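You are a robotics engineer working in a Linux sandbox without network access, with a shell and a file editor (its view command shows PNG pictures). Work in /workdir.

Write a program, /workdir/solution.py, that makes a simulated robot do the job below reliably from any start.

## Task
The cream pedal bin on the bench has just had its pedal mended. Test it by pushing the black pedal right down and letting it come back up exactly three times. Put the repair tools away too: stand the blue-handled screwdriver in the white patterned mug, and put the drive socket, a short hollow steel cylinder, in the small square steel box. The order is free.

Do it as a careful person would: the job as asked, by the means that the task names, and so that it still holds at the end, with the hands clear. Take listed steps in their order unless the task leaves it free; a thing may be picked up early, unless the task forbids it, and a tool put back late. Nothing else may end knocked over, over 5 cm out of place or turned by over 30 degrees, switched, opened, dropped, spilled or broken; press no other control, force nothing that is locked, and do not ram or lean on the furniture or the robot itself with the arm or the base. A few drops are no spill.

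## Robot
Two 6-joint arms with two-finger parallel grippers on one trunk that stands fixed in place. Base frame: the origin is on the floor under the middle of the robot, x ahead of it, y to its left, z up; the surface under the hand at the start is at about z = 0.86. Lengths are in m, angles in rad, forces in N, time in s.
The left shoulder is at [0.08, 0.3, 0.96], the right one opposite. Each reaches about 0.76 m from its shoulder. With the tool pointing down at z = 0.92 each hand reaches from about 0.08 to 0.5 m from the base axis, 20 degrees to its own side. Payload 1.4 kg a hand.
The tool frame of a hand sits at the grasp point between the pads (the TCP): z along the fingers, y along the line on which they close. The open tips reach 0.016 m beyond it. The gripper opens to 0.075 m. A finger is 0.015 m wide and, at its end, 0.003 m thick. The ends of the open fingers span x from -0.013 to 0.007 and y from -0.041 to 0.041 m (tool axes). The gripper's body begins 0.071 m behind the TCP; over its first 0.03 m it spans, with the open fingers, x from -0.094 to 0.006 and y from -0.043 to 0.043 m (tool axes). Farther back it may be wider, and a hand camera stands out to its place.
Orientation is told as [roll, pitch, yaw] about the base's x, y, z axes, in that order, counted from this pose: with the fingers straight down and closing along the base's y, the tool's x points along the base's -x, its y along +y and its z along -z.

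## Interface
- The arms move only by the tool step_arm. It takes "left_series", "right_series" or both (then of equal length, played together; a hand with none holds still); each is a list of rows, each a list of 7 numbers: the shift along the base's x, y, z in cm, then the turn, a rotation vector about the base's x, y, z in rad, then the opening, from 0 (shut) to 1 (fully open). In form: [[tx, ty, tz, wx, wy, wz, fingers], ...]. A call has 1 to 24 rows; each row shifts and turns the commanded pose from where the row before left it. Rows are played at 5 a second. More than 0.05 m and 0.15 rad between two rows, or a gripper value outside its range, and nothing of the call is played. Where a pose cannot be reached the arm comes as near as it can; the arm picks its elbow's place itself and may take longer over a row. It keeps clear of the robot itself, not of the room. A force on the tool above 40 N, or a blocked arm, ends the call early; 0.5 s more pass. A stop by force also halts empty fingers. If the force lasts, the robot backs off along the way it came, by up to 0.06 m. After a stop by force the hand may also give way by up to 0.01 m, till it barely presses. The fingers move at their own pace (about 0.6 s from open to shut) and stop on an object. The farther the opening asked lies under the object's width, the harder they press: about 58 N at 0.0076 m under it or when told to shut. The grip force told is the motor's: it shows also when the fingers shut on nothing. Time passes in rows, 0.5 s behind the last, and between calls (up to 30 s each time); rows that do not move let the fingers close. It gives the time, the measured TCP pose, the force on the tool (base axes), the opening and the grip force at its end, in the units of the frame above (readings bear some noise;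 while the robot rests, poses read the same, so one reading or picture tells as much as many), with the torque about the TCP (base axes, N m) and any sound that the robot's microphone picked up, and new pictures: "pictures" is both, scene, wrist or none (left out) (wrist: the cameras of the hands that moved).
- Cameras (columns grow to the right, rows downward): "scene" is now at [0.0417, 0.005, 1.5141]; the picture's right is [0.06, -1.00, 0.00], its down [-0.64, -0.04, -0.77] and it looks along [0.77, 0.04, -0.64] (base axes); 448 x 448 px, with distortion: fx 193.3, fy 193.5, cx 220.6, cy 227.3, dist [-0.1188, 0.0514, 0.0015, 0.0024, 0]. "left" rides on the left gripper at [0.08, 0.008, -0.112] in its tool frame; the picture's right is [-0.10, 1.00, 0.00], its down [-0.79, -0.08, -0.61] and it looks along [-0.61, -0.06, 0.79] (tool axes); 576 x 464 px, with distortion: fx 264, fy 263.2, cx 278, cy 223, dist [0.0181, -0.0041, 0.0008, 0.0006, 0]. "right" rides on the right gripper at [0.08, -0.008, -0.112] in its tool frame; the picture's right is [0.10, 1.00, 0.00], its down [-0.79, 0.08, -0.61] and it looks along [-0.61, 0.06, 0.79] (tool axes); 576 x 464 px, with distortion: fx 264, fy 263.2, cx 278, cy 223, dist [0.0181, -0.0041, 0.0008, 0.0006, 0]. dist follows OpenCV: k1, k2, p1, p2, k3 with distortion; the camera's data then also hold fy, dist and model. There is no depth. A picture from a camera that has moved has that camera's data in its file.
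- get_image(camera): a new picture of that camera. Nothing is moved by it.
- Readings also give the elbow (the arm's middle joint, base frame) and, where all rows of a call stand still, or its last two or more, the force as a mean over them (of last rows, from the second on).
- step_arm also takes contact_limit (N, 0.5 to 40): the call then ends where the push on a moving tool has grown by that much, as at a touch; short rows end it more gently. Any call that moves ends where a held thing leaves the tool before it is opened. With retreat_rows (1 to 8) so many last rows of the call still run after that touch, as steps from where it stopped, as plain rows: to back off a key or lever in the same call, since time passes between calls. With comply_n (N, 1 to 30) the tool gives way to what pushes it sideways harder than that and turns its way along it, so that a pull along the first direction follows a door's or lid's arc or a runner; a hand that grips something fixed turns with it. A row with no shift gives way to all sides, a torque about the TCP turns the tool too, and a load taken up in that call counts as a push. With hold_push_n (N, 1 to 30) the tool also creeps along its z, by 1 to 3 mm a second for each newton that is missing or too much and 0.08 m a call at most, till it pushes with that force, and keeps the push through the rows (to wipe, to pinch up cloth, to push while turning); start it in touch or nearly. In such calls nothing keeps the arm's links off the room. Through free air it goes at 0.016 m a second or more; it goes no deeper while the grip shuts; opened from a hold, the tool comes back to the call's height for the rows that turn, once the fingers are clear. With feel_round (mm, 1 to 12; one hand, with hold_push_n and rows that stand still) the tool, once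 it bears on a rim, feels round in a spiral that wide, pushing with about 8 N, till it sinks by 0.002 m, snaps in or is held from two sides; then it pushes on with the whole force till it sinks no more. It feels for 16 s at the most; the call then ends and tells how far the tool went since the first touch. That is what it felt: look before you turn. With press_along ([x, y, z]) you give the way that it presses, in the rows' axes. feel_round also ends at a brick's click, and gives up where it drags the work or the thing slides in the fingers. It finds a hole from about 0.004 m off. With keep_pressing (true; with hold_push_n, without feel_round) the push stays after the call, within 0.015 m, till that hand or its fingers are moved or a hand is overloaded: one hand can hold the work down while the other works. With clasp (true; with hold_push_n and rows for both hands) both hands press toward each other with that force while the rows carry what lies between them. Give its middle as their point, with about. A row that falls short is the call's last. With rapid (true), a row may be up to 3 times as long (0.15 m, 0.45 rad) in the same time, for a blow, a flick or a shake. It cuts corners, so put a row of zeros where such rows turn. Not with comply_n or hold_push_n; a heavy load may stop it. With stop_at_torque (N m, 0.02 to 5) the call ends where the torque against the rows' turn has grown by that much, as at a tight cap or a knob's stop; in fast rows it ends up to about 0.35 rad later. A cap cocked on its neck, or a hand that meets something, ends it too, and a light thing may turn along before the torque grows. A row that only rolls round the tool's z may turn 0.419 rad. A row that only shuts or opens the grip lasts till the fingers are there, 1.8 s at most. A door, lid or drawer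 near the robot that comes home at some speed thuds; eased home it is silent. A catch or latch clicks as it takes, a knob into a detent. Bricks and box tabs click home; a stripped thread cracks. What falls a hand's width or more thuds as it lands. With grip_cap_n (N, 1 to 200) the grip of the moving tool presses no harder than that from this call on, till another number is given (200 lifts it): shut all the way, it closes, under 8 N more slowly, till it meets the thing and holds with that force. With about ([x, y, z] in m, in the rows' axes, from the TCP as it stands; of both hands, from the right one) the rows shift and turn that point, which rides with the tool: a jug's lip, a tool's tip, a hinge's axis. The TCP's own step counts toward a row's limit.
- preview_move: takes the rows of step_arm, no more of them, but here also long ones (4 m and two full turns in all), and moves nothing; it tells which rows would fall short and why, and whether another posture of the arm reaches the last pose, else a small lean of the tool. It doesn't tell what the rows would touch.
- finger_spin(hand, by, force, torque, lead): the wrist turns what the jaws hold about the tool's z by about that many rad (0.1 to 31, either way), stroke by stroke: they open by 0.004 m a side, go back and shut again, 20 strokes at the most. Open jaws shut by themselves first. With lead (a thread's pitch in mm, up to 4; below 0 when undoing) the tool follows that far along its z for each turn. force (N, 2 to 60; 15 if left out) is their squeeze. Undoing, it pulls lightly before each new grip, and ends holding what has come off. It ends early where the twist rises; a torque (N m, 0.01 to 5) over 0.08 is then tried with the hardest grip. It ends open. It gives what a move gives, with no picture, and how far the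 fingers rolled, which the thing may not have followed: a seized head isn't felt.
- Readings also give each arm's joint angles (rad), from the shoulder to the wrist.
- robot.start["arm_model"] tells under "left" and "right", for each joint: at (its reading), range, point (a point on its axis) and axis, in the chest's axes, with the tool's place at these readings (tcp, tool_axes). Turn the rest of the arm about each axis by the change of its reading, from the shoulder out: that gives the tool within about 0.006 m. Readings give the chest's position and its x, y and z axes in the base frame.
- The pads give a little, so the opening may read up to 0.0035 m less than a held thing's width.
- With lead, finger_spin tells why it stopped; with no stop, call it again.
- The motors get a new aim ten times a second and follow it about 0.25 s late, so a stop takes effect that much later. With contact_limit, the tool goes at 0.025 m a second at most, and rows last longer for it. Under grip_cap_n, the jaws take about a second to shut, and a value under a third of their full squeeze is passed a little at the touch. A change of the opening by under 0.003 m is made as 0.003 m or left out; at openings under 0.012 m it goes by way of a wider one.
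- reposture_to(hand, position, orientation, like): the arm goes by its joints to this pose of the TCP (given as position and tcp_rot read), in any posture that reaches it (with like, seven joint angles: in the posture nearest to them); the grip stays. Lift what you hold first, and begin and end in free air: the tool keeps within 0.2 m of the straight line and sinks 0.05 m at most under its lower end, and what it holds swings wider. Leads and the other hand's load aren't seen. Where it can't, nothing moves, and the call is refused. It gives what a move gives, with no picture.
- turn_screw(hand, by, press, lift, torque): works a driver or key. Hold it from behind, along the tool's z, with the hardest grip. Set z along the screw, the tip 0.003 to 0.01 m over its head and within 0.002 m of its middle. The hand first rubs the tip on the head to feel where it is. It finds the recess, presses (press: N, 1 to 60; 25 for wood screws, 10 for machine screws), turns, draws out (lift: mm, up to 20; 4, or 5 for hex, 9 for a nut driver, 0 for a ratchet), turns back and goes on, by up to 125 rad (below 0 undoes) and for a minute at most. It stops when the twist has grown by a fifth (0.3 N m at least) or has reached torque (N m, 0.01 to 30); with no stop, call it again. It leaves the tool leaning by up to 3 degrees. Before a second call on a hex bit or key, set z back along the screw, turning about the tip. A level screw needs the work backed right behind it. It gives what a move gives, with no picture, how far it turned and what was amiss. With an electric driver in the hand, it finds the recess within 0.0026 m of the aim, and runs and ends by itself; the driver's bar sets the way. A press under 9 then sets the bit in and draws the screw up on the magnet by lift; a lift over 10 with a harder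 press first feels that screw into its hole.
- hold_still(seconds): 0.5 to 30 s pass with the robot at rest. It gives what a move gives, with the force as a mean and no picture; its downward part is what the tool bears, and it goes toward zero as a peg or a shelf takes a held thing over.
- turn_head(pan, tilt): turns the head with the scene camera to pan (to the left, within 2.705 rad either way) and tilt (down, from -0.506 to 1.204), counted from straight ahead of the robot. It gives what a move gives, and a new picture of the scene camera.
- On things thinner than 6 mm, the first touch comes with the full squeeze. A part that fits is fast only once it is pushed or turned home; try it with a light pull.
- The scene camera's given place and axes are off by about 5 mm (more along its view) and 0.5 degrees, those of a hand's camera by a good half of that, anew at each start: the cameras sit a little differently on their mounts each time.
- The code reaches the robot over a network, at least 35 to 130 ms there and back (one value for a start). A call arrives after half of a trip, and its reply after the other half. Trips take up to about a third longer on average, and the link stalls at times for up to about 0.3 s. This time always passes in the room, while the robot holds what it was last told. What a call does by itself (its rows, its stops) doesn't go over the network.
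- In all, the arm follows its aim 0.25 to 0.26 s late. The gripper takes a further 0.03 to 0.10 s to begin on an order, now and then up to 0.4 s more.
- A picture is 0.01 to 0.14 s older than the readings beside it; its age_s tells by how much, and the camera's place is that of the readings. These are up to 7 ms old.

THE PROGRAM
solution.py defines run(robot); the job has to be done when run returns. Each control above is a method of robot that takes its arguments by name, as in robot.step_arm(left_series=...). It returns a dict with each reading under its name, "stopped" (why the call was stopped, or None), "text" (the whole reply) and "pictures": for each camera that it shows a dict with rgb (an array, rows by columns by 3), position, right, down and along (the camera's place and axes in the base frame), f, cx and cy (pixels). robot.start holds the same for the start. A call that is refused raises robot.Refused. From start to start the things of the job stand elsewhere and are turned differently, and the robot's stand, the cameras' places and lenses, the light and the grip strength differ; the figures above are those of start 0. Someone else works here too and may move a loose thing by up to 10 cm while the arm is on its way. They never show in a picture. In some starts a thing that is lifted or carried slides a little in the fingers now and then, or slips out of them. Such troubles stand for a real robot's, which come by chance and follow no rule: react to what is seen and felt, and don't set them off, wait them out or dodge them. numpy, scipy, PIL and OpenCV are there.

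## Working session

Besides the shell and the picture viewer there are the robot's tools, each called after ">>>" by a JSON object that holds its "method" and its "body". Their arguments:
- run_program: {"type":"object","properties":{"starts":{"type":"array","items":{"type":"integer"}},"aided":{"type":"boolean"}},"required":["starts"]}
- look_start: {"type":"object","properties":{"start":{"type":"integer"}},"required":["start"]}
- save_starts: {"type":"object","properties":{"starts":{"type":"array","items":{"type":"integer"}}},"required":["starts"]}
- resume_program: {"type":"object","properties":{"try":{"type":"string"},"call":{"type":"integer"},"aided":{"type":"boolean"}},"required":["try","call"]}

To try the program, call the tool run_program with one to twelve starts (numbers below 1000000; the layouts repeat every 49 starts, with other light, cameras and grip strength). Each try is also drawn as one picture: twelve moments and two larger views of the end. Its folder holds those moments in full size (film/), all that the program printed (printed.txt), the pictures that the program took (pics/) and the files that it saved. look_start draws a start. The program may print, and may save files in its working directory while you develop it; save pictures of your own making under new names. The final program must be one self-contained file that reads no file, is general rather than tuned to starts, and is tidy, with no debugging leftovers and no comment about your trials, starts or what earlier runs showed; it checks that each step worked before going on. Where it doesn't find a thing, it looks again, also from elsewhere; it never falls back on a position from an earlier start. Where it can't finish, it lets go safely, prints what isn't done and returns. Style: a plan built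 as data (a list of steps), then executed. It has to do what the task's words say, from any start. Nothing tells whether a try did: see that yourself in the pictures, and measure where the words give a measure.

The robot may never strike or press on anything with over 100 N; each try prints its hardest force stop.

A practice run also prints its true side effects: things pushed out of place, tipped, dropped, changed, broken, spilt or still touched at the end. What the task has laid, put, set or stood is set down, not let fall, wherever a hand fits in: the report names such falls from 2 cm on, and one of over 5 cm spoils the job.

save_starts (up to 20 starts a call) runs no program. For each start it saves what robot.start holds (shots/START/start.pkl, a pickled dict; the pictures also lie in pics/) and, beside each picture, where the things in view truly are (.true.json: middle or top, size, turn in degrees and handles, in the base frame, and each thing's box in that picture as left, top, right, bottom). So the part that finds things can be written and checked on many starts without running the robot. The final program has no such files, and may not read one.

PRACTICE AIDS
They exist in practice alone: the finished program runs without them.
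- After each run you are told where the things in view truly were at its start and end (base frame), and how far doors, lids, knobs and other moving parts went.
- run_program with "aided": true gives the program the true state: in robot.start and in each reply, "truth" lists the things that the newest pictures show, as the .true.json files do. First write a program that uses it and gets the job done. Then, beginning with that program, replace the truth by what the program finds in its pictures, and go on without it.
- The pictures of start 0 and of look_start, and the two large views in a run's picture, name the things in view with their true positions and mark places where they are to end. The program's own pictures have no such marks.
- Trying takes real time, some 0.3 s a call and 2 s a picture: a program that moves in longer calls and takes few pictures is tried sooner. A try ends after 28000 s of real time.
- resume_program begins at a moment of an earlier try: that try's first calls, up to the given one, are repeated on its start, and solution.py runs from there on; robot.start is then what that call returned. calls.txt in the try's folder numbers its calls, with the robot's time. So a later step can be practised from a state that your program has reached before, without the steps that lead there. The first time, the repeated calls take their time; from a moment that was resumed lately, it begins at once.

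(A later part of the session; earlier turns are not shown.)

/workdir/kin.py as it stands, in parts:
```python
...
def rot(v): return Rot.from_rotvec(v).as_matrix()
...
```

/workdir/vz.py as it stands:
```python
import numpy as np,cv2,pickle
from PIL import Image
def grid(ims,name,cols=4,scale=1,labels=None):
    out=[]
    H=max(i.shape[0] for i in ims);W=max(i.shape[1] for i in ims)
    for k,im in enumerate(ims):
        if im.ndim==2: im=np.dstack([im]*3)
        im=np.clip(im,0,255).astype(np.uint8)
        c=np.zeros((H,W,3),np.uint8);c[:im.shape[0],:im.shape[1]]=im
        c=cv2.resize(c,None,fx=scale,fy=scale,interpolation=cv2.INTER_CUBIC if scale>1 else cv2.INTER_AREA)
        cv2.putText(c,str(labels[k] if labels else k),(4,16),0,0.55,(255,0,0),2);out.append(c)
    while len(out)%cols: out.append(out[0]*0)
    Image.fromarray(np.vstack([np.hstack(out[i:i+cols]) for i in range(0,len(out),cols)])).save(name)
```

View /workdir/viz/a.png

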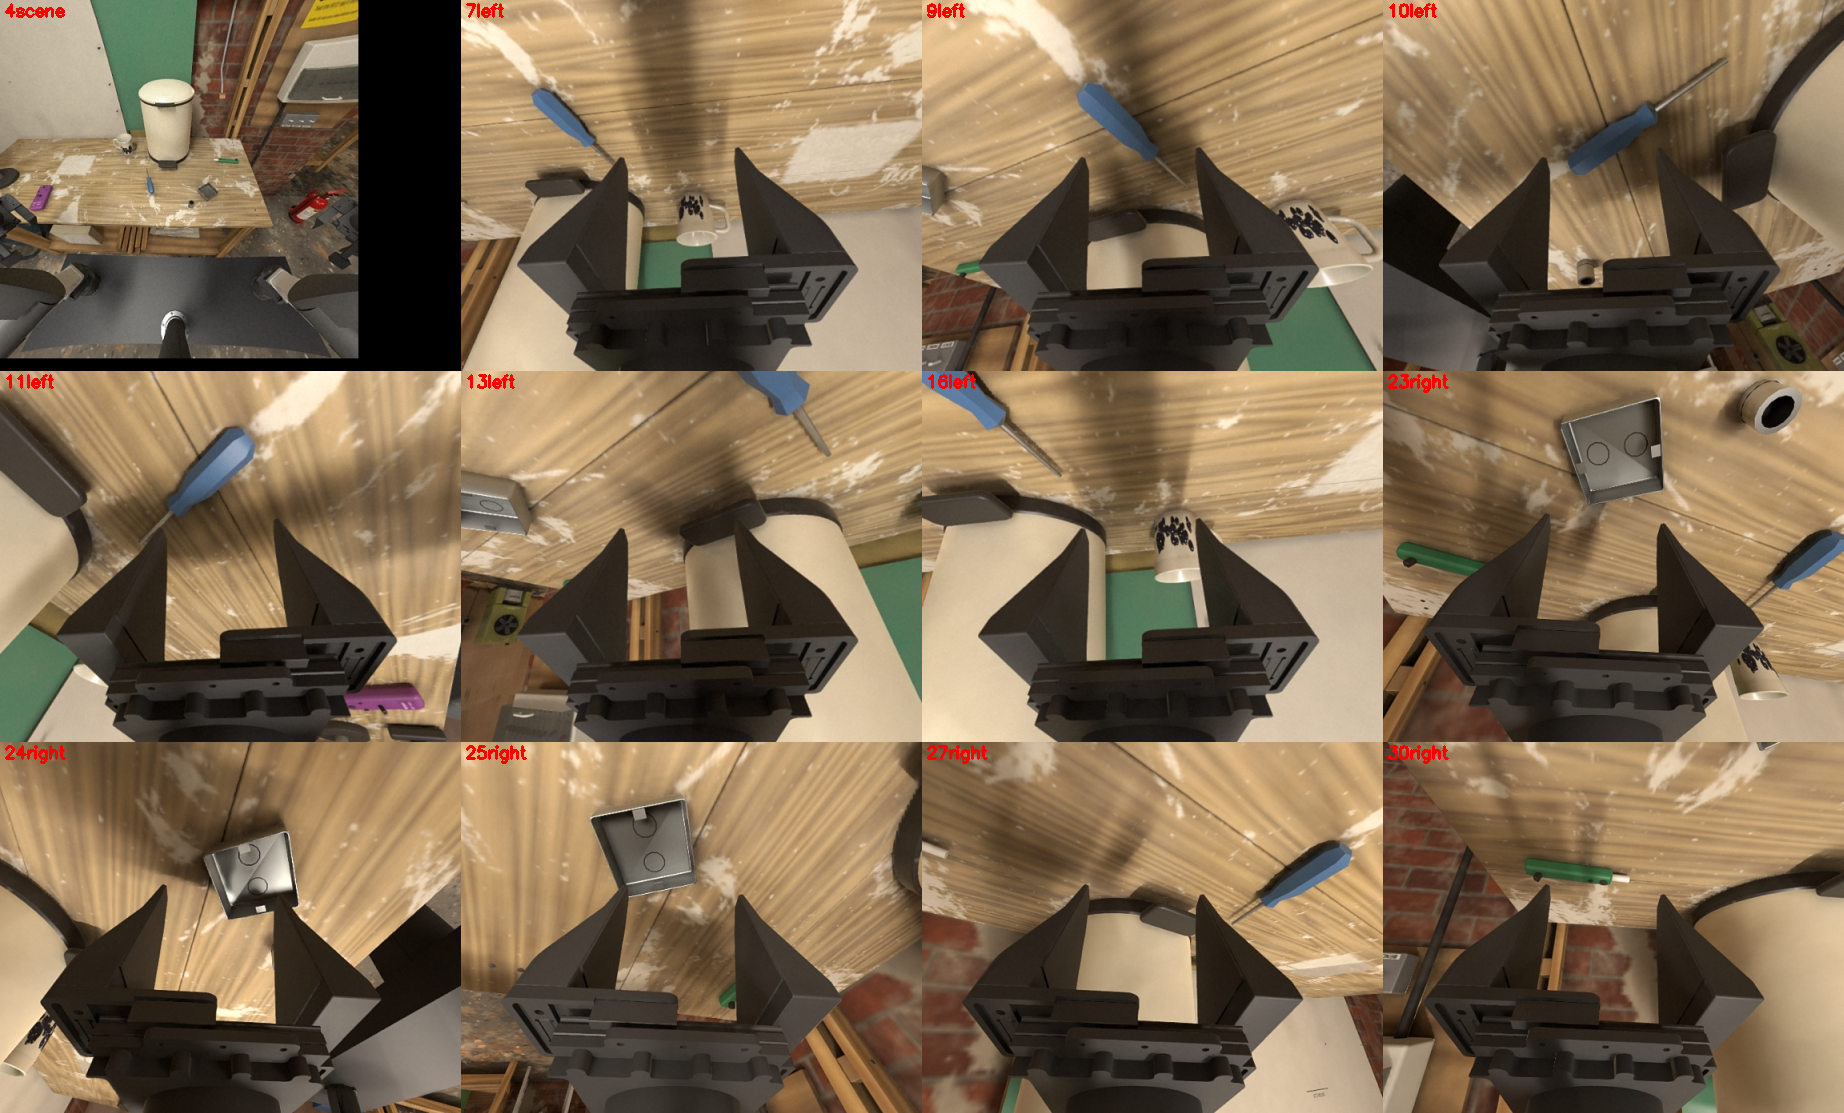

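```bash
cd /workdir; cat > cam.py <<'E'
import numpy as np,cv2
from kin import *
from scipy.optimize import least_squares
TABLE=0.86
class Cam:
    def __init__(s,pic):
        s.rgb=pic['rgb'];s.p=np.array(pic['position'],float)
        R=np.stack([pic['right'],pic['down'],pic['along']],1);u,_,v=np.linalg.svd(R);s.R=u@v
        s.f=np.array([pic['f'],pic.get('fy',pic['f'])]);s.c=np.array([pic['cx'],pic['cy']]);s.d=np.array(pic['dist'],float)
    def moved(s,x,about=None):
        import copy
        o=copy.copy(s);r=rot(x[3:]);a=s.p if about is None else about
        o.p=a+r@(s.p-a)+x[:3];o.R=r@s.R;return o
    def distort(s,x,y):
        k1,k2,p1,p2,k3=s.d;r=x*x+y*y;g=1+r*(k1+r*(k2+r*k3))
        return x*g+2*p1*x*y+p2*(r+2*x*x),y*g+p1*(r+2*y*y)+2*p2*x*y
    def project(s,P):
        Q=(np.asarray(P)-s.p)@s.R;z=np.maximum(Q[...,2],1e-3)
        x,y=s.distort(np.clip(Q[...,0]/z,-1.7,1.7),np.clip(Q[...,1]/z,-1.7,1.7))
        return np.stack([x,y],-1)*s.f+s.c
    def ray(s,uv):
        t=(np.asarray(uv,float)-s.c)/s.f;x,y=t[...,0].copy(),t[...,1].copy()
        for _ in range(12):
            a,b=s.distort(x,y);x+=t[...,0]-a;y+=t[...,1]-b
        d=np.stack([x,y,np.ones_like(x)],-1)@s.R.T
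        return d/np.linalg.norm(d,axis=-1,keepdims=True)
    def onplane(s,uv,z=TABLE):
        d=s.ray(uv);return s.p+d*((z-s.p[2])/d[...,2:3])
    def ortho(s,x0,x1,y0,y1,res,z=TABLE,img=None):
        X,Y=np.meshgrid(np.arange(x1,x0,-res),np.arange(y1,y0,-res),indexing='ij')
        P=np.stack([X,Y,X*0+z],-1);uv=s.project(P).astype(np.float32)
        return cv2.remap(s.rgb if img is None else img,uv[...,0],uv[...,1],cv2.INTER_LINEAR),P
E
python3 - <<'E'
from vz import *
from cam import *
S,LOG=pickle.load(open('runs/006_start0/log.pkl','rb'))
sc=Cam(LOG[4][3]['pictures']['scene'])
ims=[sc.ortho(0.25,0.9,-0.4,0.5,0.0015)[0]]
for i in (7,9,10,11,23):
    h=LOG[i][0];ims.append(Cam(LOG[i][3]['pictures'][h]).ortho(0.25,0.9,-0.4,0.5,0.0015)[0])
grid(ims,'viz/a.png',3)
E
```

```text
(no output)
```

View /workdir/viz/a.png

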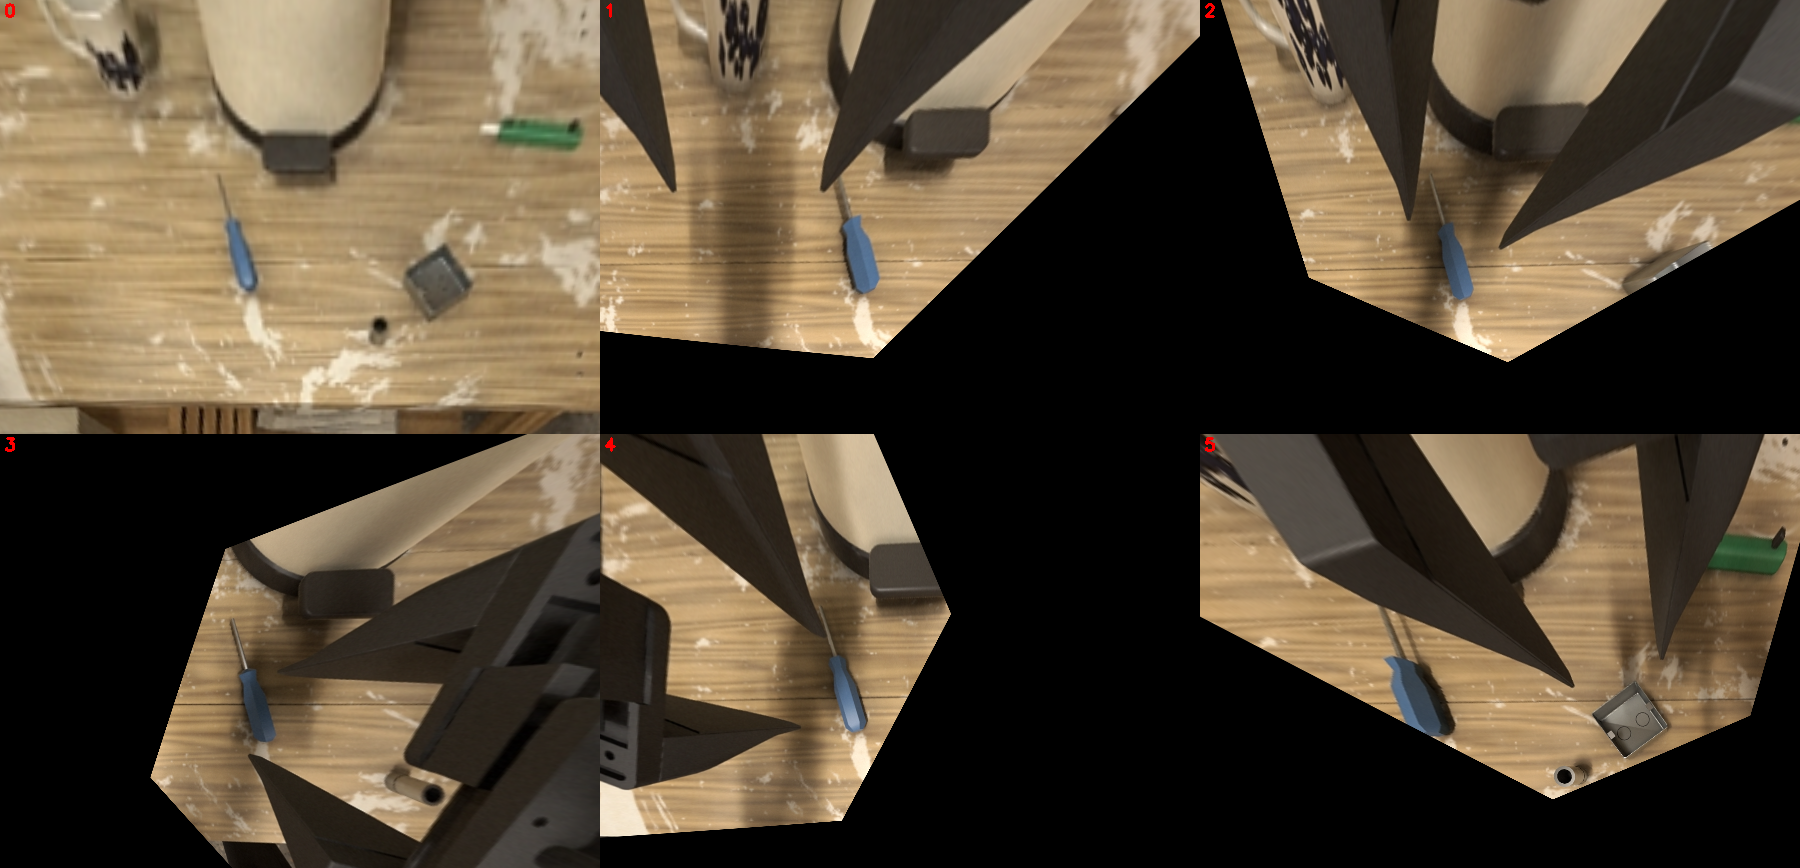

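```bash
cd /workdir; cat > reg.py <<'E'
from cam import *
def blur(a,s): return cv2.GaussianBlur(a,(0,0),s)
def woodmask(rgb):
    f=blur(rgb.astype(np.float32),1.0)+1
    r,g,b=f[...,0],f[...,1],f[...,2]
    return (r>55)&(r>0.98*g)&(g>1.0*b)&(r<1.7*g)&(b>0.3*r)
def texture(img,ok,s1,s2):
    L=np.log(img.astype(np.float32)+8)
    F=np.dstack([L[...,1],L[...,2]-L[...,0]]);w=ok.astype(np.float32)[...,None].repeat(2,2)
    B=blur(F*w,s1)/(blur(w,s1)+1e-4)-blur(F*w,s2)/(blur(w,s2)+1e-4)
    B=B/np.sqrt(blur(B*B*w,3*s2)/(blur(w,3*s2)+1e-4)+1e-5)
    return B
RES=0.002
def register(cam,ref,about,box,verbose=False,prior=(0.01,0.05)):
    o,P=ref.ortho(*box,RES);okr=woodmask(o)
    x=np.zeros(6);m=woodmask(cam.rgb).astype(np.uint8)*255
    src=np.dstack([blur(cam.rgb,1.2),m])
    for s1,s2,n in ((4,14,6),(2.2,7,6),(1.3,4,8)):
        A=texture(o,okr,max(s1*0.7,(s1*s1-1)**.5),s2);gx=-np.gradient(A,axis=0)/RES;gy=-np.gradient(A,axis=1)/RES
        for it in range(n):
            c=cam.moved(x,about);w,_=c.ortho(*box,RES,img=src)
            d=P-c.p;ok=(w[...,3]>250)&okr&(d@c.R[:,2]>0.02)&(d[...,2]/np.linalg.norm(d,axis=-1)<-0.3)
            ok=cv2.erode(ok.astype(np.uint8),np.ones((3,3)))>0
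            if ok.sum()<500: return None
            B=texture(w[...,:3],ok,s1,s2)
            dd=d[ok];lev=P[ok]-(about+x[:3])
            V=np.concatenate([np.broadcast_to(np.eye(3),(len(dd),3,3)),np.cross(np.eye(3)[None],lev[:,None,:])],1)
            V=V-dd[:,None,:]*(V[...,2:3]/dd[:,None,2:3])
            J=(gx[ok][:,:,None]*V[:,None,:,0]+gy[ok][:,:,None]*V[:,None,:,1]).reshape(-1,6)
            r=(B[ok]-A[ok]).ravel();wt=1/(1+(r/0.7)**2)/(20*s1*s1)
            pr=np.repeat(1/np.array(prior)**2,3)
            H=J.T@(J*wt[:,None])+np.diag(pr);dx=np.linalg.solve(H,J.T@(r*wt)-pr*x);x=x+1.4*dx
        ncc=np.corrcoef(A[ok].ravel(),B[ok].ravel())[0,1]
    return x,ncc,ok.sum(),np.sqrt(np.diag(np.linalg.inv(H)))
E
python3 - <<'E'
from vz import *
from reg import *
import time
np.set_printoptions(precision=1,suppress=True,linewidth=170)
S,LOG=pickle.load(open('runs/006_start0/log.pkl','rb'))
sc=Cam(LOG[4][3]['pictures']['scene'])
for i,(h,p,R,r) in enumerate(LOG):
    if h in r.get('pictures',{}):
        t=time.time()
        o=register(Cam(r['pictures'][h]),sc,np.array(r[h+'_position']),(0.3,0.85,-0.35,0.6))
        if o: print(i,h,p*100,'mm',o[0][:3]*1e3,'deg',np.degrees(o[0][3:]),round(o[1],2),o[2],o[3][:3]*1e3,np.degrees(o[3][3:]),round(time.time()-t,2))
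E
```

```text
7 left [ 42.  30. 105.] mm [ 8.5 20.   1.1] deg [-0.4  1.2 -1.7] 0.44 72357 [0.2 0.3 0.4] [0.  0.1 0. ] 2.34
8 left [42. 30. 95.] mm [11.6 15.2  1.5] deg [ 0.1  1.3 -1.4] 0.39 56411 [0.2 0.3 0.3] [0.  0.1 0. ] 1.67
9 left [48. 15. 96.] mm [10.7 14.7  1.3] deg [ 0.2  0.8 -1.6] 0.31 49239 [0.2 0.4 0.3] [0.  0.1 0.1] 1.55
10 left [48. 15. 96.] mm [11.3 12.8 -4.9] deg [-0.3 -0.9 -0.8] 0.3 36613 [0.3 0.3 0.4] [0.1 0.  0. ] 1.51
11 left [48. 15. 96.] mm [ 8.1  8.2 -4.3] deg [ 1.6  1.3 -1.1] 0.62 41951 [0.2 0.3 0.3] [0.1 0.  0. ] 1.46
12 left [48. 15. 96.] mm [10.6 17.3  2.2] deg [-0.   1.  -1.5] 0.29 50957 [0.2 0.4 0.3] [0.  0.1 0.1] 1.66
13 left [52.  5. 97.] mm [10.3 18.2 -1.8] deg [-0.4 -0.1 -1.2] 0.2 43963 [0.3 0.4 0.3] [0.1 0.1 0.1] 2.0
14 left [52.  5. 97.] mm [12.9 12.1 -7. ] deg [-0.6  0.2 -2.3] 0.14 42622 [0.3 0.4 0.3] [0.1 0.  0.1] 2.01
15 left [52.  5. 97.] mm [ 9.9 20.1 -1.4] deg [-0.1  0.1 -1.7] 0.29 40564 [0.3 0.5 0.4] [0.  0.1 0.1] 1.96
16 left [ 55.  25. 100.] mm [ 8.3 22.4  2.4] deg [-0.5  1.9 -2.3] 0.41 45109 [0.3 0.5 0.4] [0.  0.1 0.1] 1.6
17 left [ 45.  35. 100.] mm [12.4 16.2  1.1] deg [-0.3  1.7 -1.4] 0.42 60945 [0.2 0.3 0.4] [0.  0.1 0. ] 2.1
18 left [42. 30. 95.] mm [10.6 15.9  0.1] deg [-0.4  0.8 -1.4] 0.32 55324 [0.2 0.3 0.3] [0.  0.1 0. ] 2.08
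19 left [ 42.  30. 105.] mm [ 7.1 24.   1.1] deg [-0.9  1.  -2. ] 0.33 78507 [0.2 0.3 0.4] [0.  0.1 0. ] 1.93
21 right [ 42. -30. 105.] mm [ 5.   0.2 -0.4] deg [ 0.8  2.4 -1.8] 0.52 52071 [0.3 0.4 0.5] [0.  0.1 0. ] 2.11
22 right [ 42. -30.  95.] mm [ 7.4 -0.4 -1.9] deg [ 1.3  1.5 -0.9] 0.29 36760 [0.3 0.5 0.5] [0.1 0.1 0.1] 1.8
23 right [ 48. -15.  96.] mm [ 9.1 -3.  -1.1] deg [-0.1  2.5 -1.2] 0.5 43797 [0.3 0.3 0.3] [0.  0.1 0.1] 1.96
24 right [ 48. -15.  96.] mm [  0.3  -6.7 -10. ] deg [ 1.2 -0.3 -1.6] 0.25 34245 [0.3 0.4 0.3] [0.1 0.1 0.1] 1.81
25 right [ 48. -15.  96.] mm [ 8.6 -3.8 -1. ] deg [-0.6  2.9 -1.7] 0.52 32822 [0.3 0.4 0.3] [0.1 0.1 0.1] 1.71
26 right [ 48. -15.  96.] mm [10.1 -7.  -1.8] deg [ 0.3  2.5 -1.1] 0.43 43813 [0.3 0.3 0.4] [0.  0.1 0.1] 1.44
27 right [52. -5. 97.] mm [ 9.7 -8.7 -5.8] deg [ 0.6  1.8 -0.8] 0.33 45102 [0.3 0.4 0.3] [0.  0.1 0.1] 1.46
28 right [52. -5. 97.] mm [ 3.1 -3.3 -5.3] deg [ 0.3  0.4 -2.1] 0.33 44065 [0.3 0.3 0.3] [0.1 0.  0.1] 1.48
29 right [52. -5. 97.] mm [  8.5 -11.1  -2.2] deg [ 0.6  1.8 -0.6] 0.32 42717 [0.3 0.4 0.4] [0.  0.1 0.1] 1.44
30 right [ 55. -25. 100.] mm [ 9.6 -4.  -5. ] deg [ 0.7  3.  -1.5] 0.56 29125 [0.5 0.5 0.7] [0.1 0.1 0.1] 1.33
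31 right [ 45. -35. 100.] mm [6.  1.  1.4] deg [ 0.9  2.4 -1.8] 0.49 39028 [0.4 0.4 0.6] [0.1 0.1 0.1] 1.86
32 right [ 42. -30.  95.] mm [ 4.2  2.9 -5.7] deg [ 0.1 -0.6 -1.1] 0.23 36316 [0.3 0.5 0.5] [0.1 0.1 0.1] 2.0
33 right [ 42. -30. 105.] mm [ 5.1 -0.7 -0.6] deg [ 0.8  2.5 -1.9] 0.58 48898 [0.3 0.4 0.5] [0.  0.1 0. ] 2.11
```

```bash
cd /workdir; cat > tr.py <<'E'
import json,pickle,numpy as np,itertools
from cam import *
def corners(t):
    c=np.array(list(itertools.product([-.5,.5],repeat=3)))*t['size']
    return c@rot([0,0,np.radians(t['yaw'])]).T+t['centre']
E
python3 - <<'E'
from tr import *
np.set_printoptions(precision=0,suppress=True,linewidth=170)
for s in [0,1,22,31,38,44,49,50]:
    d=pickle.load(open(f'shots/{s}/start.pkl','rb'))
    for c in ['scene','left','right']:
        cam=Cam(d['pictures'][c])
        for t in json.load(open(f'shots/{s}/pics/000_{c}.true.json'))['things']:
            if 'box' in t and 'size' in t and 'centre' in t and ('socket' in t['name'] or 'box' in t['name'] or c!='scene'):
                uv=cam.project(corners(t));b=np.r_[uv.min(0),uv.max(0)]
                print(s,c,t['name'],t['box'],b-t['box'])
E
ls runs/006_start0/pics | grep true | head -3
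```

```text
0 scene 19 mm drive socket [242, 298, 251, 310] [-1. -1.  2.  1.]
0 scene steel back box [254, 275, 282, 301] [0. 1. 0. 1.]
0 left 70 mm blue screwdriver [3, 278, 106, 368] [ -2. -16.  81.  22.]
0 right steel back box [419, 218, 571, 342] [ -8.   5. -10.  -3.]
1 scene steel back box [256, 212, 278, 229] [ 1. -1.  2.  0.]
1 left 70 mm blue screwdriver [-27, 193, 158, 285] [-140.  -72.   38.   25.]
1 left patterned mug [98, 385, 181, 467] [-25.  -4.  43.  63.]
1 right 19 mm drive socket [271, 255, 312, 312] [-6. -5. 11.  6.]
1 right steel back box [268, 343, 287, 353] [-52.   3.  11.  51.]
1 right voltage pen [114, 395, 121, 405] [  1. -12. 123.  10.]
1 right patterned mug [531, 382, 585, 468] [-20.   8. 147.  58.]
22 scene 19 mm drive socket [210, 267, 219, 279] [-2. -3.  1. -0.]
22 scene steel back box [228, 240, 255, 265] [-0. -2. -1. -1.]
22 left 70 mm blue screwdriver [88, 238, 326, 280] [-25.   3.  12.  21.]
22 left patterned mug [366, 405, 402, 467] [-100.  -83.   64.   47.]
22 left pedal bin [-28, 334, 209, 468] [-128.   12.   40.  212.]
22 right voltage pen [276, 350, 342, 354] [-39.   1.  37.  39.]
22 right steel back box [522, 248, 584, 323] [  1.   5. 136.  32.]
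22 right pedal bin [446, 338, 585, 468] [-31.  20. 145. 202.]
31 scene 19 mm drive socket [218, 192, 224, 202] [-2. -3.  1. -2.]
31 left 70 mm blue screwdriver [241, 171, 299, 339] [-9. -2.  3. 20.]
31 left patterned mug [-28, 313, 146, 468] [-43. -36.  68.  36.]
31 left stud finder [515, 227, 585, 356] [-11. -19. 134.  10.]
31 left pedal bin [-28, 371, 165, 468] [-128.    3.   24.  210.]
31 right 19 mm drive socket [477, 329, 531, 375] [ 4.  3. 19.  9.]
31 right steel back box [193, 290, 231, 311] [-76. -11.  15.  60.]
31 right pedal bin [358, 374, 578, 468] [-24.  -2. 137. 212.]
38 scene 19 mm drive socket [266, 247, 277, 260] [-1.  0.  2.  3.]
38 scene steel back box [302, 219, 328, 239] [-1. -4.  7.  5.]
38 left 70 mm blue screwdriver [212, 265, 337, 315] [-115.  -14.   -2.   18.]
38 left pedal bin [-28, 382, 154, 468] [-128.   -7.   29.  209.]
38 right 19 mm drive socket [563, 162, 584, 203] [-15.  -7. 103.  44.]
38 right steel back box [219, 234, 341, 338] [-4.  4.  9.  8.]
38 right pedal bin [355, 372, 576, 468] [-31.   5. 139. 212.]
44 scene steel back box [300, 181, 325, 204] [-3. -1. -4. -1.]
44 right 70 mm blue screwdriver [502, 381, 585, 415] [ 1.  6. 55. 21.]
44 right 19 mm drive socket [428, 94, 530, 175] [  8. -14.  20.   6.]
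44 right steel back box [-27, -20, 202, 73] [-126. -210.   11.   -1.]
44 right voltage pen [-27, 182, 11, 217] [-145. -284.   20.   13.]
44 right pedal bin [69, 325, 304, 467] [-225.  -40.  371.  212.]
44 right patterned mug [340, 414, 403, 467] [-13. -21.  54.  57.]
49 scene 19 mm drive socket [244, 243, 253, 255] [-2. -2.  2.  1.]
49 scene steel back box [257, 218, 288, 246] [ 0. -1.  1.  0.]
49 left 70 mm blue screwdriver [-2, 282, 110, 370] [ -2. -19.  75.  22.]
49 right steel back box [411, 220, 553, 338] [-3.  2.  3. -0.]
50 scene steel back box [286, 233, 310, 252] [-2.  3. -1.  2.]
50 left 70 mm blue screwdriver [-27, 174, 157, 272] [-125.  -56.   42.   35.]
50 left patterned mug [96, 380, 183, 467] [-21.  -2.  42.  58.]
50 right 19 mm drive socket [270, 255, 311, 311] [-6. -4. 11.  9.]
50 right steel back box [276, 343, 285, 349] [-61.   4.  11.  56.]
50 right voltage pen [113, 391, 131, 404] [  0. -10. 111.  12.]
50 right patterned mug [530, 386, 585, 468] [-19.  11. 146.  66.]
```

```bash
cd /workdir; cat > mkmap.py <<'E'
from reg import *
from vz import *
import json
def truths(s):
    T={}
    for c in ['scene','left','right']:
        for t in json.load(open(f'shots/{s}/pics/000_{c}.true.json'))['things']:
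            if 'centre' in t: T[t['name']]=t
    return T
def moved_frame(cam,yaw,t):
    # express camera in bench frame: p_b = Rz(-yaw) p + t
    return cam.moved(np.array([t[0],t[1],0,0,0,-yaw]),np.zeros(3))
if __name__=='__main__':
    S,LOG=pickle.load(open('runs/006_start0/log.pkl','rb'))
    ref=Cam(LOG[4][3]['pictures']['scene'])
    o,P=ref.ortho(0.28,0.9,-0.33,0.7,0.004);A=texture(o,woodmask(o),1,5)[...,1]*woodmask(o)
    out={}
    for s in range(60):
        d=pickle.load(open(f'shots/{s}/start.pkl','rb'));ax=truths(s)['pedal']['axis'];yaw=round(np.arctan2(ax[0],-ax[1])/(np.pi/4))*np.pi/4
        c=moved_frame(Cam(d['pictures']['scene']),yaw,(0,0))
        o2,P2=c.ortho(0.0,1.2,-0.8,1.2,0.004);B=texture(o2,woodmask(o2),1,5)[...,1]*woodmask(o2)
        r=cv2.matchTemplate(B.astype(np.float32),A.astype(np.float32),cv2.TM_CCOEFF_NORMED);i,j=np.unravel_index(r.argmax(),r.shape)
        t=P[0,0,:2]-P2[i,j,:2];out[s]=(yaw,t)
        print(s,round(np.degrees(yaw)),t.round(3),round(float(r.max()),2),end=' | ')
    pickle.dump(out,open('bench0.pkl','wb'))
E
python3 mkmap.py
```

```text
0 0 [0.004 0.   ] 0.66 | 1 0 [0.008 0.1  ] 0.35 | 2 0 [-0.132  0.152] 0.25 | 3 0 [-0.084  0.108] 0.33 | 4 0 [-0.076  0.164] 0.28 | 5 0 [0.008 0.208] 0.39 | 6 0 [-0.096  0.108] 0.29 | 7 0 [-0.092  0.112] 0.36 | 8 0 [-0.14   0.164] 0.25 | 9 0 [-0.084  0.056] 0.21 | 10 0 [-0.092  0.1  ] 0.35 | 11 0 [-0.084  0.104] 0.26 | 12 0 [-0.104  0.052] 0.36 | 13 0 [-0.076  0.1  ] 0.2 | 14 0 [-0.084  0.1  ] 0.31 | 15 0 [-0.124  0.056] 0.25 | 16 0 [-0.18  0.1 ] 0.26 | 17 0 [ 0.004 -0.108] 0.35 | 18 0 [-0.052  0.056] 0.36 | 19 0 [-0.232  0.056] 0.32 | 20 0 [-0.076  0.1  ] 0.26 | 21 0 [0.012 0.   ] 0.41 | 22 0 [-0.032  0.104] 0.24 | 23 0 [-0.076  0.096] 0.16 | 24 0 [0.008 0.   ] 0.29 | 25 0 [-0.096  0.112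] 0.4 | 26 45 [-0.144  0.1  ] 0.33 | 27 -45 [-0.136  0.108] 0.43 | 28 0 [-0.044  0.092] 0.34 | 29 0 [-0.044  0.04 ] 0.41 | 30 0 [0.016 0.004] 0.27 | 31 0 [-0.076  0.152] 0.23 | 32 0 [-0.092  0.104] 0.38 | 33 -45 [-0.128  0.108] 0.4 | 34 0 [-0.092  0.108] 0.29 | 35 0 [-0.084  0.116] 0.25 | 36 0 [-0.072  0.148] 0.29 | 37 0 [-0.084  0.208] 0.36 | 38 0 [-0.044  0.104] 0.34 | 39 0 [-0.176  0.008] 0.23 | 40 0 [-0.08   0.156] 0.29 | 41 0 [-0.084  0.108] 0.36 | 42 0 [-0.036  0.16 ] 0.22 | 43 0 [-0.076  0.104] 0.26 | 44 -45 [-0.128  0.168] 0.35 | 45 0 [ 0.004 -0.004] 0.33 | 46 0 [-0.032  0.104] 0.27 | 47 0 [-0.088  0.048] 0.32 | 48 0 [0.012 0.212] 0.4 | 49 0 [0.012 0.004] 0.53 | 50 0 [0.    0.108] 0.43 | 51 0 [-0.148  0.14 ] 0.18 | 52 0 [-0.092  0.104] 0.3 | 53 0 [-0.076  0.164] 0.17 | 54 0 [0.008 0.204] 0.32 | 55 0 [-0.084  0.108] 0.34 | 56 0 [-0.088  0.116] 0.32 | 57 0 [-0.136  0.156] 0.19 | 58 0 [-0.08  0.04] 0.22 | 59 0 [-0.076  0.104] 0.27 | 
```

```bash
cd /workdir; cat > gt.py <<'E'
"""Offline measuring tool: true camera pose from a bench map."""
from cam import *
import pickle,json,itertools
def blur(a,s): return cv2.GaussianBlur(a,(0,0),s)
B0=pickle.load(open('/workdir/bench0.pkl','rb'))
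def bench(s):
    yaw,t=B0[s%49];return yaw,np.round((t-[0.012,0.005])/0.05)*0.05
def to_bench(cam,s):
    yaw,t=bench(s);return cam.moved(np.array([t[0],t[1],0,0,0,-yaw]),np.zeros(3))
def pt_bench(p,s):
    yaw,t=bench(s);return np.asarray(p)@rot([0,0,-yaw]).T+[t[0],t[1],0]
BOX=(0.30,0.90,-0.33,0.85)
def fingers_mask(pic,wrist):
    rgb=pic['rgb'];f=blur(rgb.astype(np.float32),1.0)+1
    r,g,b=f[...,0],f[...,1],f[...,2]
    lvl=np.percentile(r,85)
    m=(r>0.3*lvl)&(r>0.97*g)&(g>0.98*b)&(r<1.8*g)
    if not wrist: m&=(r>1.06*b)&(r>0.4*lvl)
    return m
def obj_mask(cam,things,shape):
    m=np.ones(shape,np.uint8)
    for t in things:
        if 'centre' not in t: continue
        size=t.get('size');yaw=t.get('yaw',0)
        if t['name']=='pedal': size=[0.1,0.1,0.03]
        if size is None: continue
        c=np.array(list(itertools.product(np.linspace(-.5,.5,5),repeat=3)))*(np.array(size)+0.016)
        P=c@rot([0,0,np.radians(yaw)]).T+t['centre'];P=P[(P-cam.p)@cam.R[:,2]>0.02]
        if len(P)>3: cv2.fillConvexPoly(m,cv2.convexHull(np.clip(cam.project(P),-3000,3000).astype(np.int32)),0)
    return m>0
def feat(img,ok,s1,s2):
    L=np.log(img.astype(np.float32)+8)
    F=np.dstack([L[...,1],L[...,2]-L[...,0]]);return band(F,ok,s1,s2)
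def band(F,ok,s1,s2):
    w=ok.astype(np.float32)[...,None].repeat(2,2)
    B=blur(F*w,s1)/(blur(w,s1)+1e-4)-blur(F*w,s2)/(blur(w,s2)+1e-4)
    return B/np.sqrt(blur(B*B*w,3*s2)/(blur(w,3*s2)+1e-4)+1e-5)
def warp(c,src,res,minsin):
    w,P=c.ortho(*BOX,res,img=src);d=P-c.p
    ok=(w[...,3]>250)&(d@c.R[:,2]>0.02)&(d[...,2]/np.linalg.norm(d,axis=-1)<-minsin)
    return w[...,:3],cv2.erode(ok.astype(np.uint8),np.ones((5,5)))>0,P,d
def register(cam,src,F,okr,res,about,levels,minsin=0.35,x=None,prior=(0.015,0.07)):
    x=np.zeros(6) if x is None else x.copy()
    for s1,s2,n in levels:
        for it in range(n):
            c=cam.moved(x,about);w,ok,P,d=warp(c,src,res,minsin);ok&=okr
            if ok.sum()<800: return None
            ii,jj=np.nonzero(ok);sl=(slice(ii.min(),ii.max()+1),slice(jj.min(),jj.max()+1))
            w,ok,P,d=w[sl],ok[sl],P[sl],d[sl]
            A=band(F[sl],ok,s1,s2);B=feat(w,ok,s1,s2);M=(A+B)/2
            gx=-np.gradient(M,axis=0)/res;gy=-np.gradient(M,axis=1)/res
            k=ok.copy();k[1::2]=False;k[:,1::2]=False
            dd=d[k];lev=P[k]-(about+x[:3])
            V=np.concatenate([np.broadcast_to(np.eye(3),(len(dd),3,3)),np.cross(np.eye(3)[None],lev[:,None,:])],1)
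            V=V-dd[:,None,:]*(V[...,2:3]/dd[:,None,2:3])
            J=(gx[k][:,:,None]*V[:,None,:,0]+gy[k][:,:,None]*V[:,None,:,1]).reshape(-1,6)
            r=(B[k]-A[k]).ravel();wt=(np.array([0.5,1])/(1+((B[k]-A[k])/0.6)**2)).ravel()/(3*s1*s1)
            pr=np.repeat(1/np.array(prior)**2,3)
            H=J.T@(J*wt[:,None])+np.diag(pr);dx=np.linalg.solve(H,J.T@(r*wt)-pr*x);x=x+1.6*dx
            if np.abs(dx[:3]).max()<3e-5: break
    return x,np.corrcoef(A[ok].ravel(),B[ok].ravel())[0,1],ok.sum()
E
cat > mkmap2.py <<'E'
from gt import *
from mkmap import truths
from vz import grid
np.set_printoptions(precision=1,suppress=True,linewidth=170)
res=0.002
D=[]
for s in range(60):
    d=pickle.load(open(f'shots/{s}/start.pkl','rb'));pic=d['pictures']['scene'];c=Cam(pic)
    T=truths(s);th=list(T.values());ax=np.array(T['pedal']['axis'])
    th.append(dict(name='bin',centre=np.array(T['pedal']['centre'])+0.15*np.array([-ax[1],ax[0],0])+[0,0,0.14],size=[0.26,0.26,0.37],yaw=np.degrees(bench(s)[0])))
    m=fingers_mask(pic,False)&obj_mask(c,th,pic['rgb'].shape[:2])
    am=np.ones(m.shape,np.uint8)
    for h in ('left','right'):
        p,R,J=fk(h,q6(d,h));pts=np.vstack([J,p])
        for a,b in zip(pts,pts[1:]):
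            for u in np.linspace(0,1,10):
                X=a+(b-a)*u;z=(X-c.p)@c.R[:,2];cv2.circle(am,tuple(c.project(X).astype(int).tolist()),int(0.06*c.f[0]/z),0,-1)
    D.append((to_bench(c,s),np.dstack([pic['rgb'],(m&(am>0)).astype(np.uint8)*255])))
X=np.zeros((60,6));about=np.array([0.55,0.2,0.86])
def build(idx):
    num=0;den=0
    for i in idx:
        c,src=D[i];w,ok,P,d=warp(c.moved(X[i],about),src,res,0.3)
        L=np.log(w.astype(np.float32)+8);F=np.dstack([L[...,1],L[...,2]-L[...,0]]);k=ok.astype(np.float32)[...,None].repeat(2,2)
        F=F-blur(F*k,25)/(blur(k,25)+1e-4);num=num+F*k;den=den+k
    return (num/(den+1e-3)).astype(np.float32),den[...,0]>0.5
F,ok=build([0,49,21])
for rnd in range(4):
    N=[]
    for i,(c,src) in enumerate(D):
        x,n,_=register(c,src,F,ok,res,about,[(4,12,5),(2,8,5)] if rnd==0 else [(1.5,7,4)],0.3,X[i],prior=(0.02,0.02));X[i]=x;N.append(n)
    X-=X.mean(0);F,ok=build(range(60));print(np.mean(N),np.min(N),X.std(0)[:3]*1e3,np.degrees(X.std(0)[3:]))
pickle.dump((F,ok,X),open('map0.pkl','wb'))
grid([128+F[...,0]*400,128+F[...,1]*400],'viz/a.png',1,2)
E
time python3 mkmap2.py
```

```text
0.7841577082487576 0.5939828865382974 [5.8 5.6 5.5] [0.4 0.3 0.3]
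0.8920749895840498 0.6046868781892325 [6.  5.6 6.1] [0.3 0.3 0.3]
0.9207962685424983 0.8389243365213523 [6.  5.5 6.3] [0.3 0.3 0.3]
0.9221205640483588 0.8385933273361018 [5.9 5.5 6.4] [0.3 0.3 0.3]
real	3m7.584s
user	2m59.075s
sys	0m9.638s
```

View /workdir/viz/a.png

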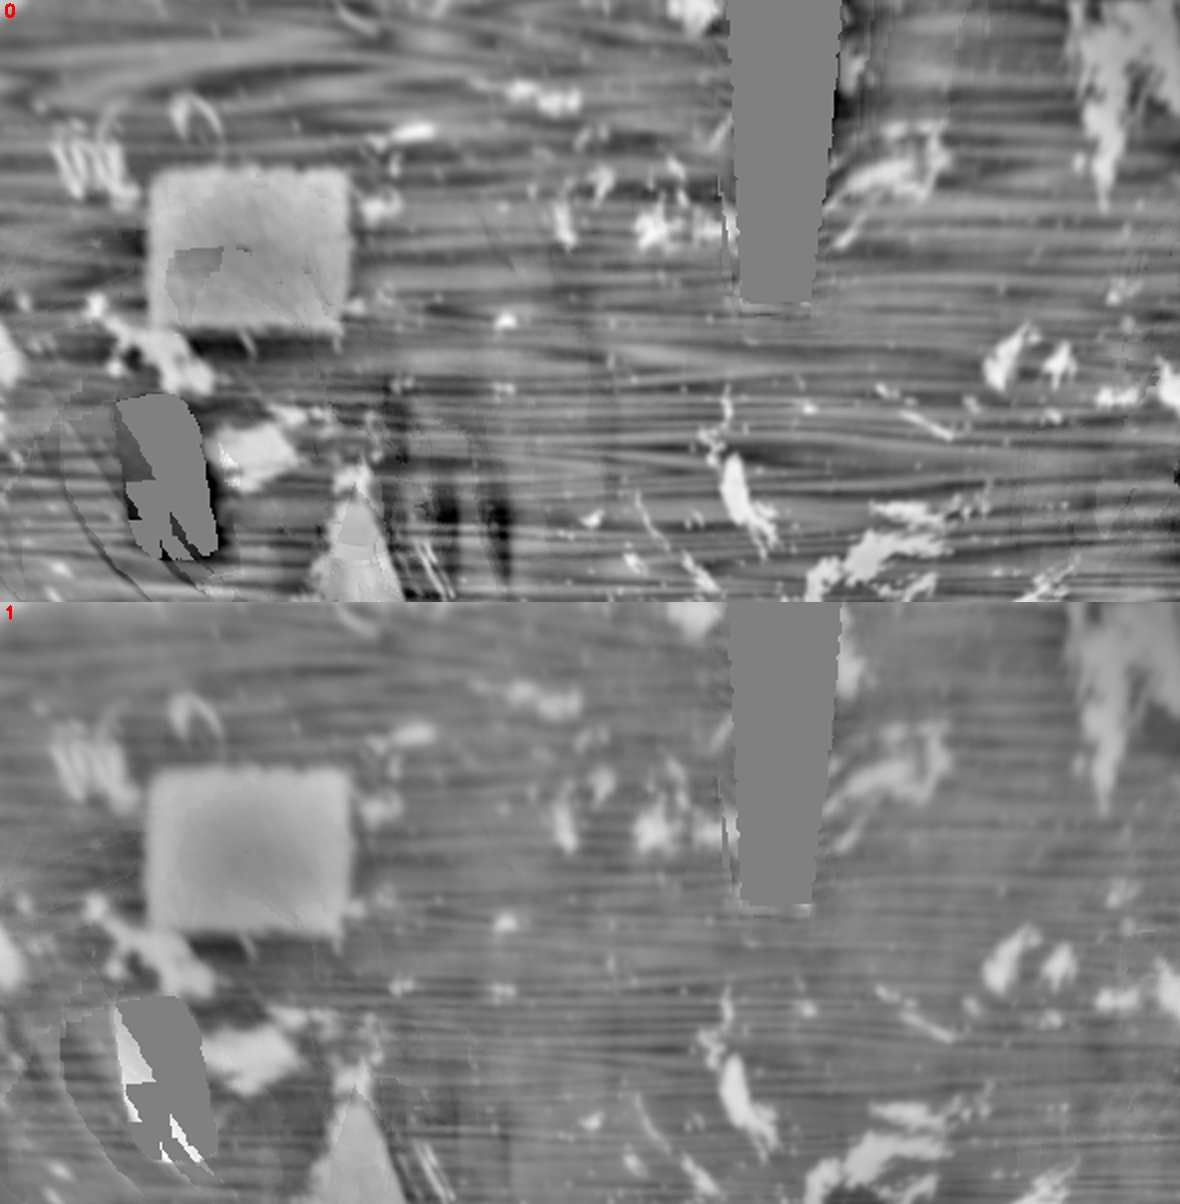

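```bash
cd /workdir; cat >> gt.py <<'E'
import os
if os.path.exists('/workdir/map0.pkl'): MAPF,MAPOK,_=pickle.load(open('/workdir/map0.pkl','rb'))
if os.path.exists('/workdir/gmask.pkl'): GM=pickle.load(open('/workdir/gmask.pkl','rb'))
def true_cam(pic,h,tcp,s,things=()):
    """returns corrected Cam (base frame), x (about tcp, base axes), ncc"""
    c=Cam(pic);wrist=h!='scene'
    m=fingers_mask(pic,wrist)&obj_mask(c,things,pic['rgb'].shape[:2])
    if wrist: m&=~GM[h]
    src=np.dstack([blur(pic['rgb'],2.0) if wrist else pic['rgb'],m.astype(np.uint8)*255])
    cb=to_bench(c,s);about=pt_bench(tcp,s)
    o=register(cb,src,MAPF,MAPOK,0.002,about,[(5,15,10),(2.5,9,10),(1.6,6,12)],0.25,prior=(0.01,0.06) if wrist else (0.02,0.01))
    if o is None: return None
    x,n,cnt=o;Rz=rot([0,0,bench(s)[0]]);x=np.r_[Rz@x[:3],Rz@x[3:]]
    return c.moved(x,np.asarray(tcp)),x,n,cnt
def all_things(s):
    T={}
    for c in ['scene','left','right']:
        for t in json.load(open(f'/workdir/shots/{s%49}/pics/000_{c}.true.json'))['things']:
            if 'centre' in t: T[t['name']]=t
    ax=np.array(T['pedal']['axis'])
    T['pedal bin']=dict(name='pedal bin',centre=np.array(T['pedal']['centre'])+0.15*np.array([-ax[1],ax[0],0])+[0,0,0.133],size=[0.25,0.25,0.345],yaw=np.degrees(bench(s)[0]))
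    return T
E
python3 - <<'E'
import pickle,numpy as np,cv2
G={}
for h in ('left','right'):
    a=[]
    for s in range(60):
        im=pickle.load(open(f'shots/{s}/start.pkl','rb'))['pictures'][h]['rgb'][...,0].astype(float);a.append(im<0.5*np.percentile(im,85))
    G[h]=cv2.dilate((np.mean(a,0)>0.6).astype(np.uint8),np.ones((17,17)))>0
pickle.dump(G,open('gmask.pkl','wb'))
E
python3 - <<'E'
from gt import *
np.set_printoptions(precision=1,suppress=True,linewidth=170)
S,LOG=pickle.load(open('runs/006_start0/log.pkl','rb'))
for i,(h,p,R,r) in enumerate(LOG):
    if h in r.get('pictures',{}):
        o=true_cam(r['pictures'][h],h,r[h+'_position'],0,all_things(0).values())
        if o: print(i,h,q6(r,h),'mm',o[1][:3]*1e3,'deg',np.degrees(o[1][3:]),round(o[2],2),o[3])
for s in [0,49,1,50,5,54,21,48,30,45,24]:
    d=pickle.load(open(f'shots/{s}/start.pkl','rb'))
    for h in ('left','right'):
        o=true_cam(d['pictures'][h],h,d[h+'_position'],s,all_things(s).values())
        if o: print(s,h,'mm',o[1][:3]*1e3,'deg',np.degrees(o[1][3:]),round(o[2],2),o[3])
E
```

```text
7 left [-0.   0.3  1.2  1.3  1.6  0. ] mm [ 2.6  3.5 -4.7] deg [ 0.7  2.  -0.2] 0.85 45221
8 left [ 0.   0.5  1.3  1.3  1.6 -0. ] mm [ 3.   4.2 -3.4] deg [ 0.8  1.9 -0.4] 0.84 25412
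9 left [0.3 0.7 0.9 1.3 1.6 0. ] mm [ 3.5  4.5 -4.9] deg [ 1.8  1.7 -0.3] 0.87 18746
10 left [ 0.4  0.6  1.2  1.2  1.6 -1.4] mm [ 4.3  3.7 -4.6] deg [1.8 1.2 0.3] 0.8 5937
11 left [0.2 0.5 1.3 1.2 1.6 1.4] mm [-1.1  5.4 -7.4] deg [ 1.3  1.7 -0.4] 0.77 17225
12 left [0.3 0.7 0.9 1.3 1.6 0. ] mm [ 4.1  6.3 -5.3] deg [1.8 1.8 0.1] 0.88 18712
13 left [0.5 0.7 0.9 1.  1.6 0. ] mm [ 5.3  5.8 -7.1] deg [2.2 1.4 0.1] 0.84 12411
14 left [ 0.5  0.8  0.8  1.1  1.4 -0.4] mm [ 4.3  3.  -7.3] deg [ 2.4  1.2 -0.2] 0.74 10856
15 left [0.5 0.8 0.8 1.1 1.8 0.4] mm [  2.3  10.7 -10.3] deg [ 1.4 -0.8 -0.1] 0.46 15018
16 left [0.1 0.5 1.2 0.9 1.6 0.1] mm [ 4.2  6.4 -8.1] deg [1.  2.  0.3] 0.86 23077
17 left [-0.1  0.6  1.   1.5  1.6 -0.1] mm [ 2.4  2.7 -4.5] deg [ 0.5  2.1 -0.3] 0.87 28699
18 left [-0.   0.5  1.3  1.3  1.6 -0. ] mm [ 3.   4.5 -4.6] deg [ 0.6  2.2 -0.4] 0.84 24820
19 left [-0.   0.3  1.2  1.3  1.6 -0. ] mm [ 2.5  4.5 -5.7] deg [ 0.8  2.1 -0.1] 0.85 43713
21 right [-0.   0.3  1.2  1.3  1.6  0. ] mm [ 2.   4.6 -3.2] deg [ 0.4  2.7 -1.4] 0.9 17819
22 right [-0.   0.5  1.3  1.3  1.6 -0. ] mm [ 3.4  5.7 -1.7] deg [ 0.1  2.3 -1.5] 0.81 10409
23 right [0.3 0.7 0.9 1.3 1.6 0. ] mm [ 2.5  0.9 -3. ] deg [-1.   2.8 -1.2] 0.84 21577
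24 right [ 0.4  0.5  1.2  1.2  1.6 -1.3] mm [-1.9 -1.6 -6. ] deg [-1.5  2.8 -1.5] 0.83 12066
25 right [0.2 0.5 1.3 1.2 1.6 1.4] mm [ 2.6 -3.8 -4.9] deg [-0.9  3.2 -1.2] 0.83 13734
26 right [0.3 0.7 0.9 1.3 1.6 0. ] mm [ 3.  -1.  -3.3] deg [-1.1  2.8 -1.6] 0.83 21284
27 right [0.5 0.7 0.9 1.  1.6 0. ] mm [ 3.9 -2.5 -7.5] deg [-1.4  3.  -1.1] 0.77 31879
28 right [ 0.5  0.8  0.8  1.1  1.4 -0.4] mm [ 1.5 -0.2 -6.6] deg [-1.3  3.1 -1.2] 0.73 27924
29 right [0.5 0.8 0.8 1.1 1.8 0.4] mm [ 6.1 -4.6 -7.6] deg [-1.3  3.  -1. ] 0.8 16478
30 right [0.1 0.5 1.2 0.9 1.6 0.1] mm [ 3.8  0.3 -6.8] deg [ 0.4  3.3 -1. ] 0.86 15085
31 right [-0.1  0.6  1.   1.5  1.6 -0.1] mm [ 3.3  6.8 -1.7] deg [ 0.5  2.7 -1.3] 0.9 14272
32 right [-0.   0.5  1.3  1.3  1.6 -0. ] mm [ 2.7  4.4 -1.7] deg [-0.   2.5 -1.5] 0.82 10145
33 right [-0.   0.3  1.2  1.3  1.6 -0. ] mm [ 2.2  3.7 -3.7] deg [ 0.4  2.8 -1.4] 0.88 17967
0 left mm [ 3.7  4.5 -3.8] deg [ 0.8  2.  -0.3] 0.82 14492
0 right mm [ 3.9  2.7 -0.4] deg [ 0.1  2.7 -1.6] 0.77 6204
49 left mm [ 1.   5.7 -2.5] deg [ 1.2  1.6 -0.2] 0.8 14614
49 right mm [-2.4  0.5  5.4] deg [ 0.2  2.9 -1.7] 0.79 6823
1 left mm [3.1 1.7 2. ] deg [-0.2 -0.5  2.6] 0.35 18238
1 right mm [-0.2  0.8  1. ] deg [ 1.6 -1.   1.1] 0.8 13235
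50 left mm [ 8.8  4.  -0.7] deg [-1.4 -2.3  1.9] 0.47 17119
50 right mm [-0.8  1.4  2.6] deg [ 1.8 -1.2  1. ] 0.8 13530
5 left mm [ 0.   2.4 -0.1] deg [ 2.2 -0.7  1.7] 0.87 9423
5 right mm [1.3 4.  2.6] deg [0.4 1.4 1. ] 0.84 13992
54 left mm [ 2.2 -0.2  0.2] deg [ 2.1 -0.8  1.4] 0.87 9494
54 right mm [ 0.7 -1.   2.1] deg [0.3 1.4 0.3] 0.84 13782
21 left mm [-3.   1.9  5.3] deg [-0.1  2.5  1.7] 0.83 17279
21 right mm [ 2.3  0.6 -1.5] deg [-0.  -1.3 -0.6] 0.76 9308
48 left mm [-0.9  1.3  6.3] deg [-0.6  0.9  2.8] 0.86 17552
48 right mm [-0.  -0.6  4.3] deg [-0.1  1.5 -0.6] 0.85 13942
30 left mm [ 3.7  4.7 -1.7] deg [-1.8 -1.1 -1.9] 0.79 12673
30 right mm [1.2 0.4 4.4] deg [-1.3  0.2  3.1] 0.8 7501
45 left mm [0.6 0.2 1.9] deg [ 0.6  1.  -1.3] 0.84 15890
45 right mm [0.5 2.2 0.7] deg [ 1.3 -0.3 -1.4] 0.77 7899
24 left mm [-0.3  0.5 -2. ] deg [-2.3  0.5  0.2] 0.82 15345
24 right mm [0.5 1.7 2.8] deg [ 1.2 -3.1 -2.5] 0.76 12606
```

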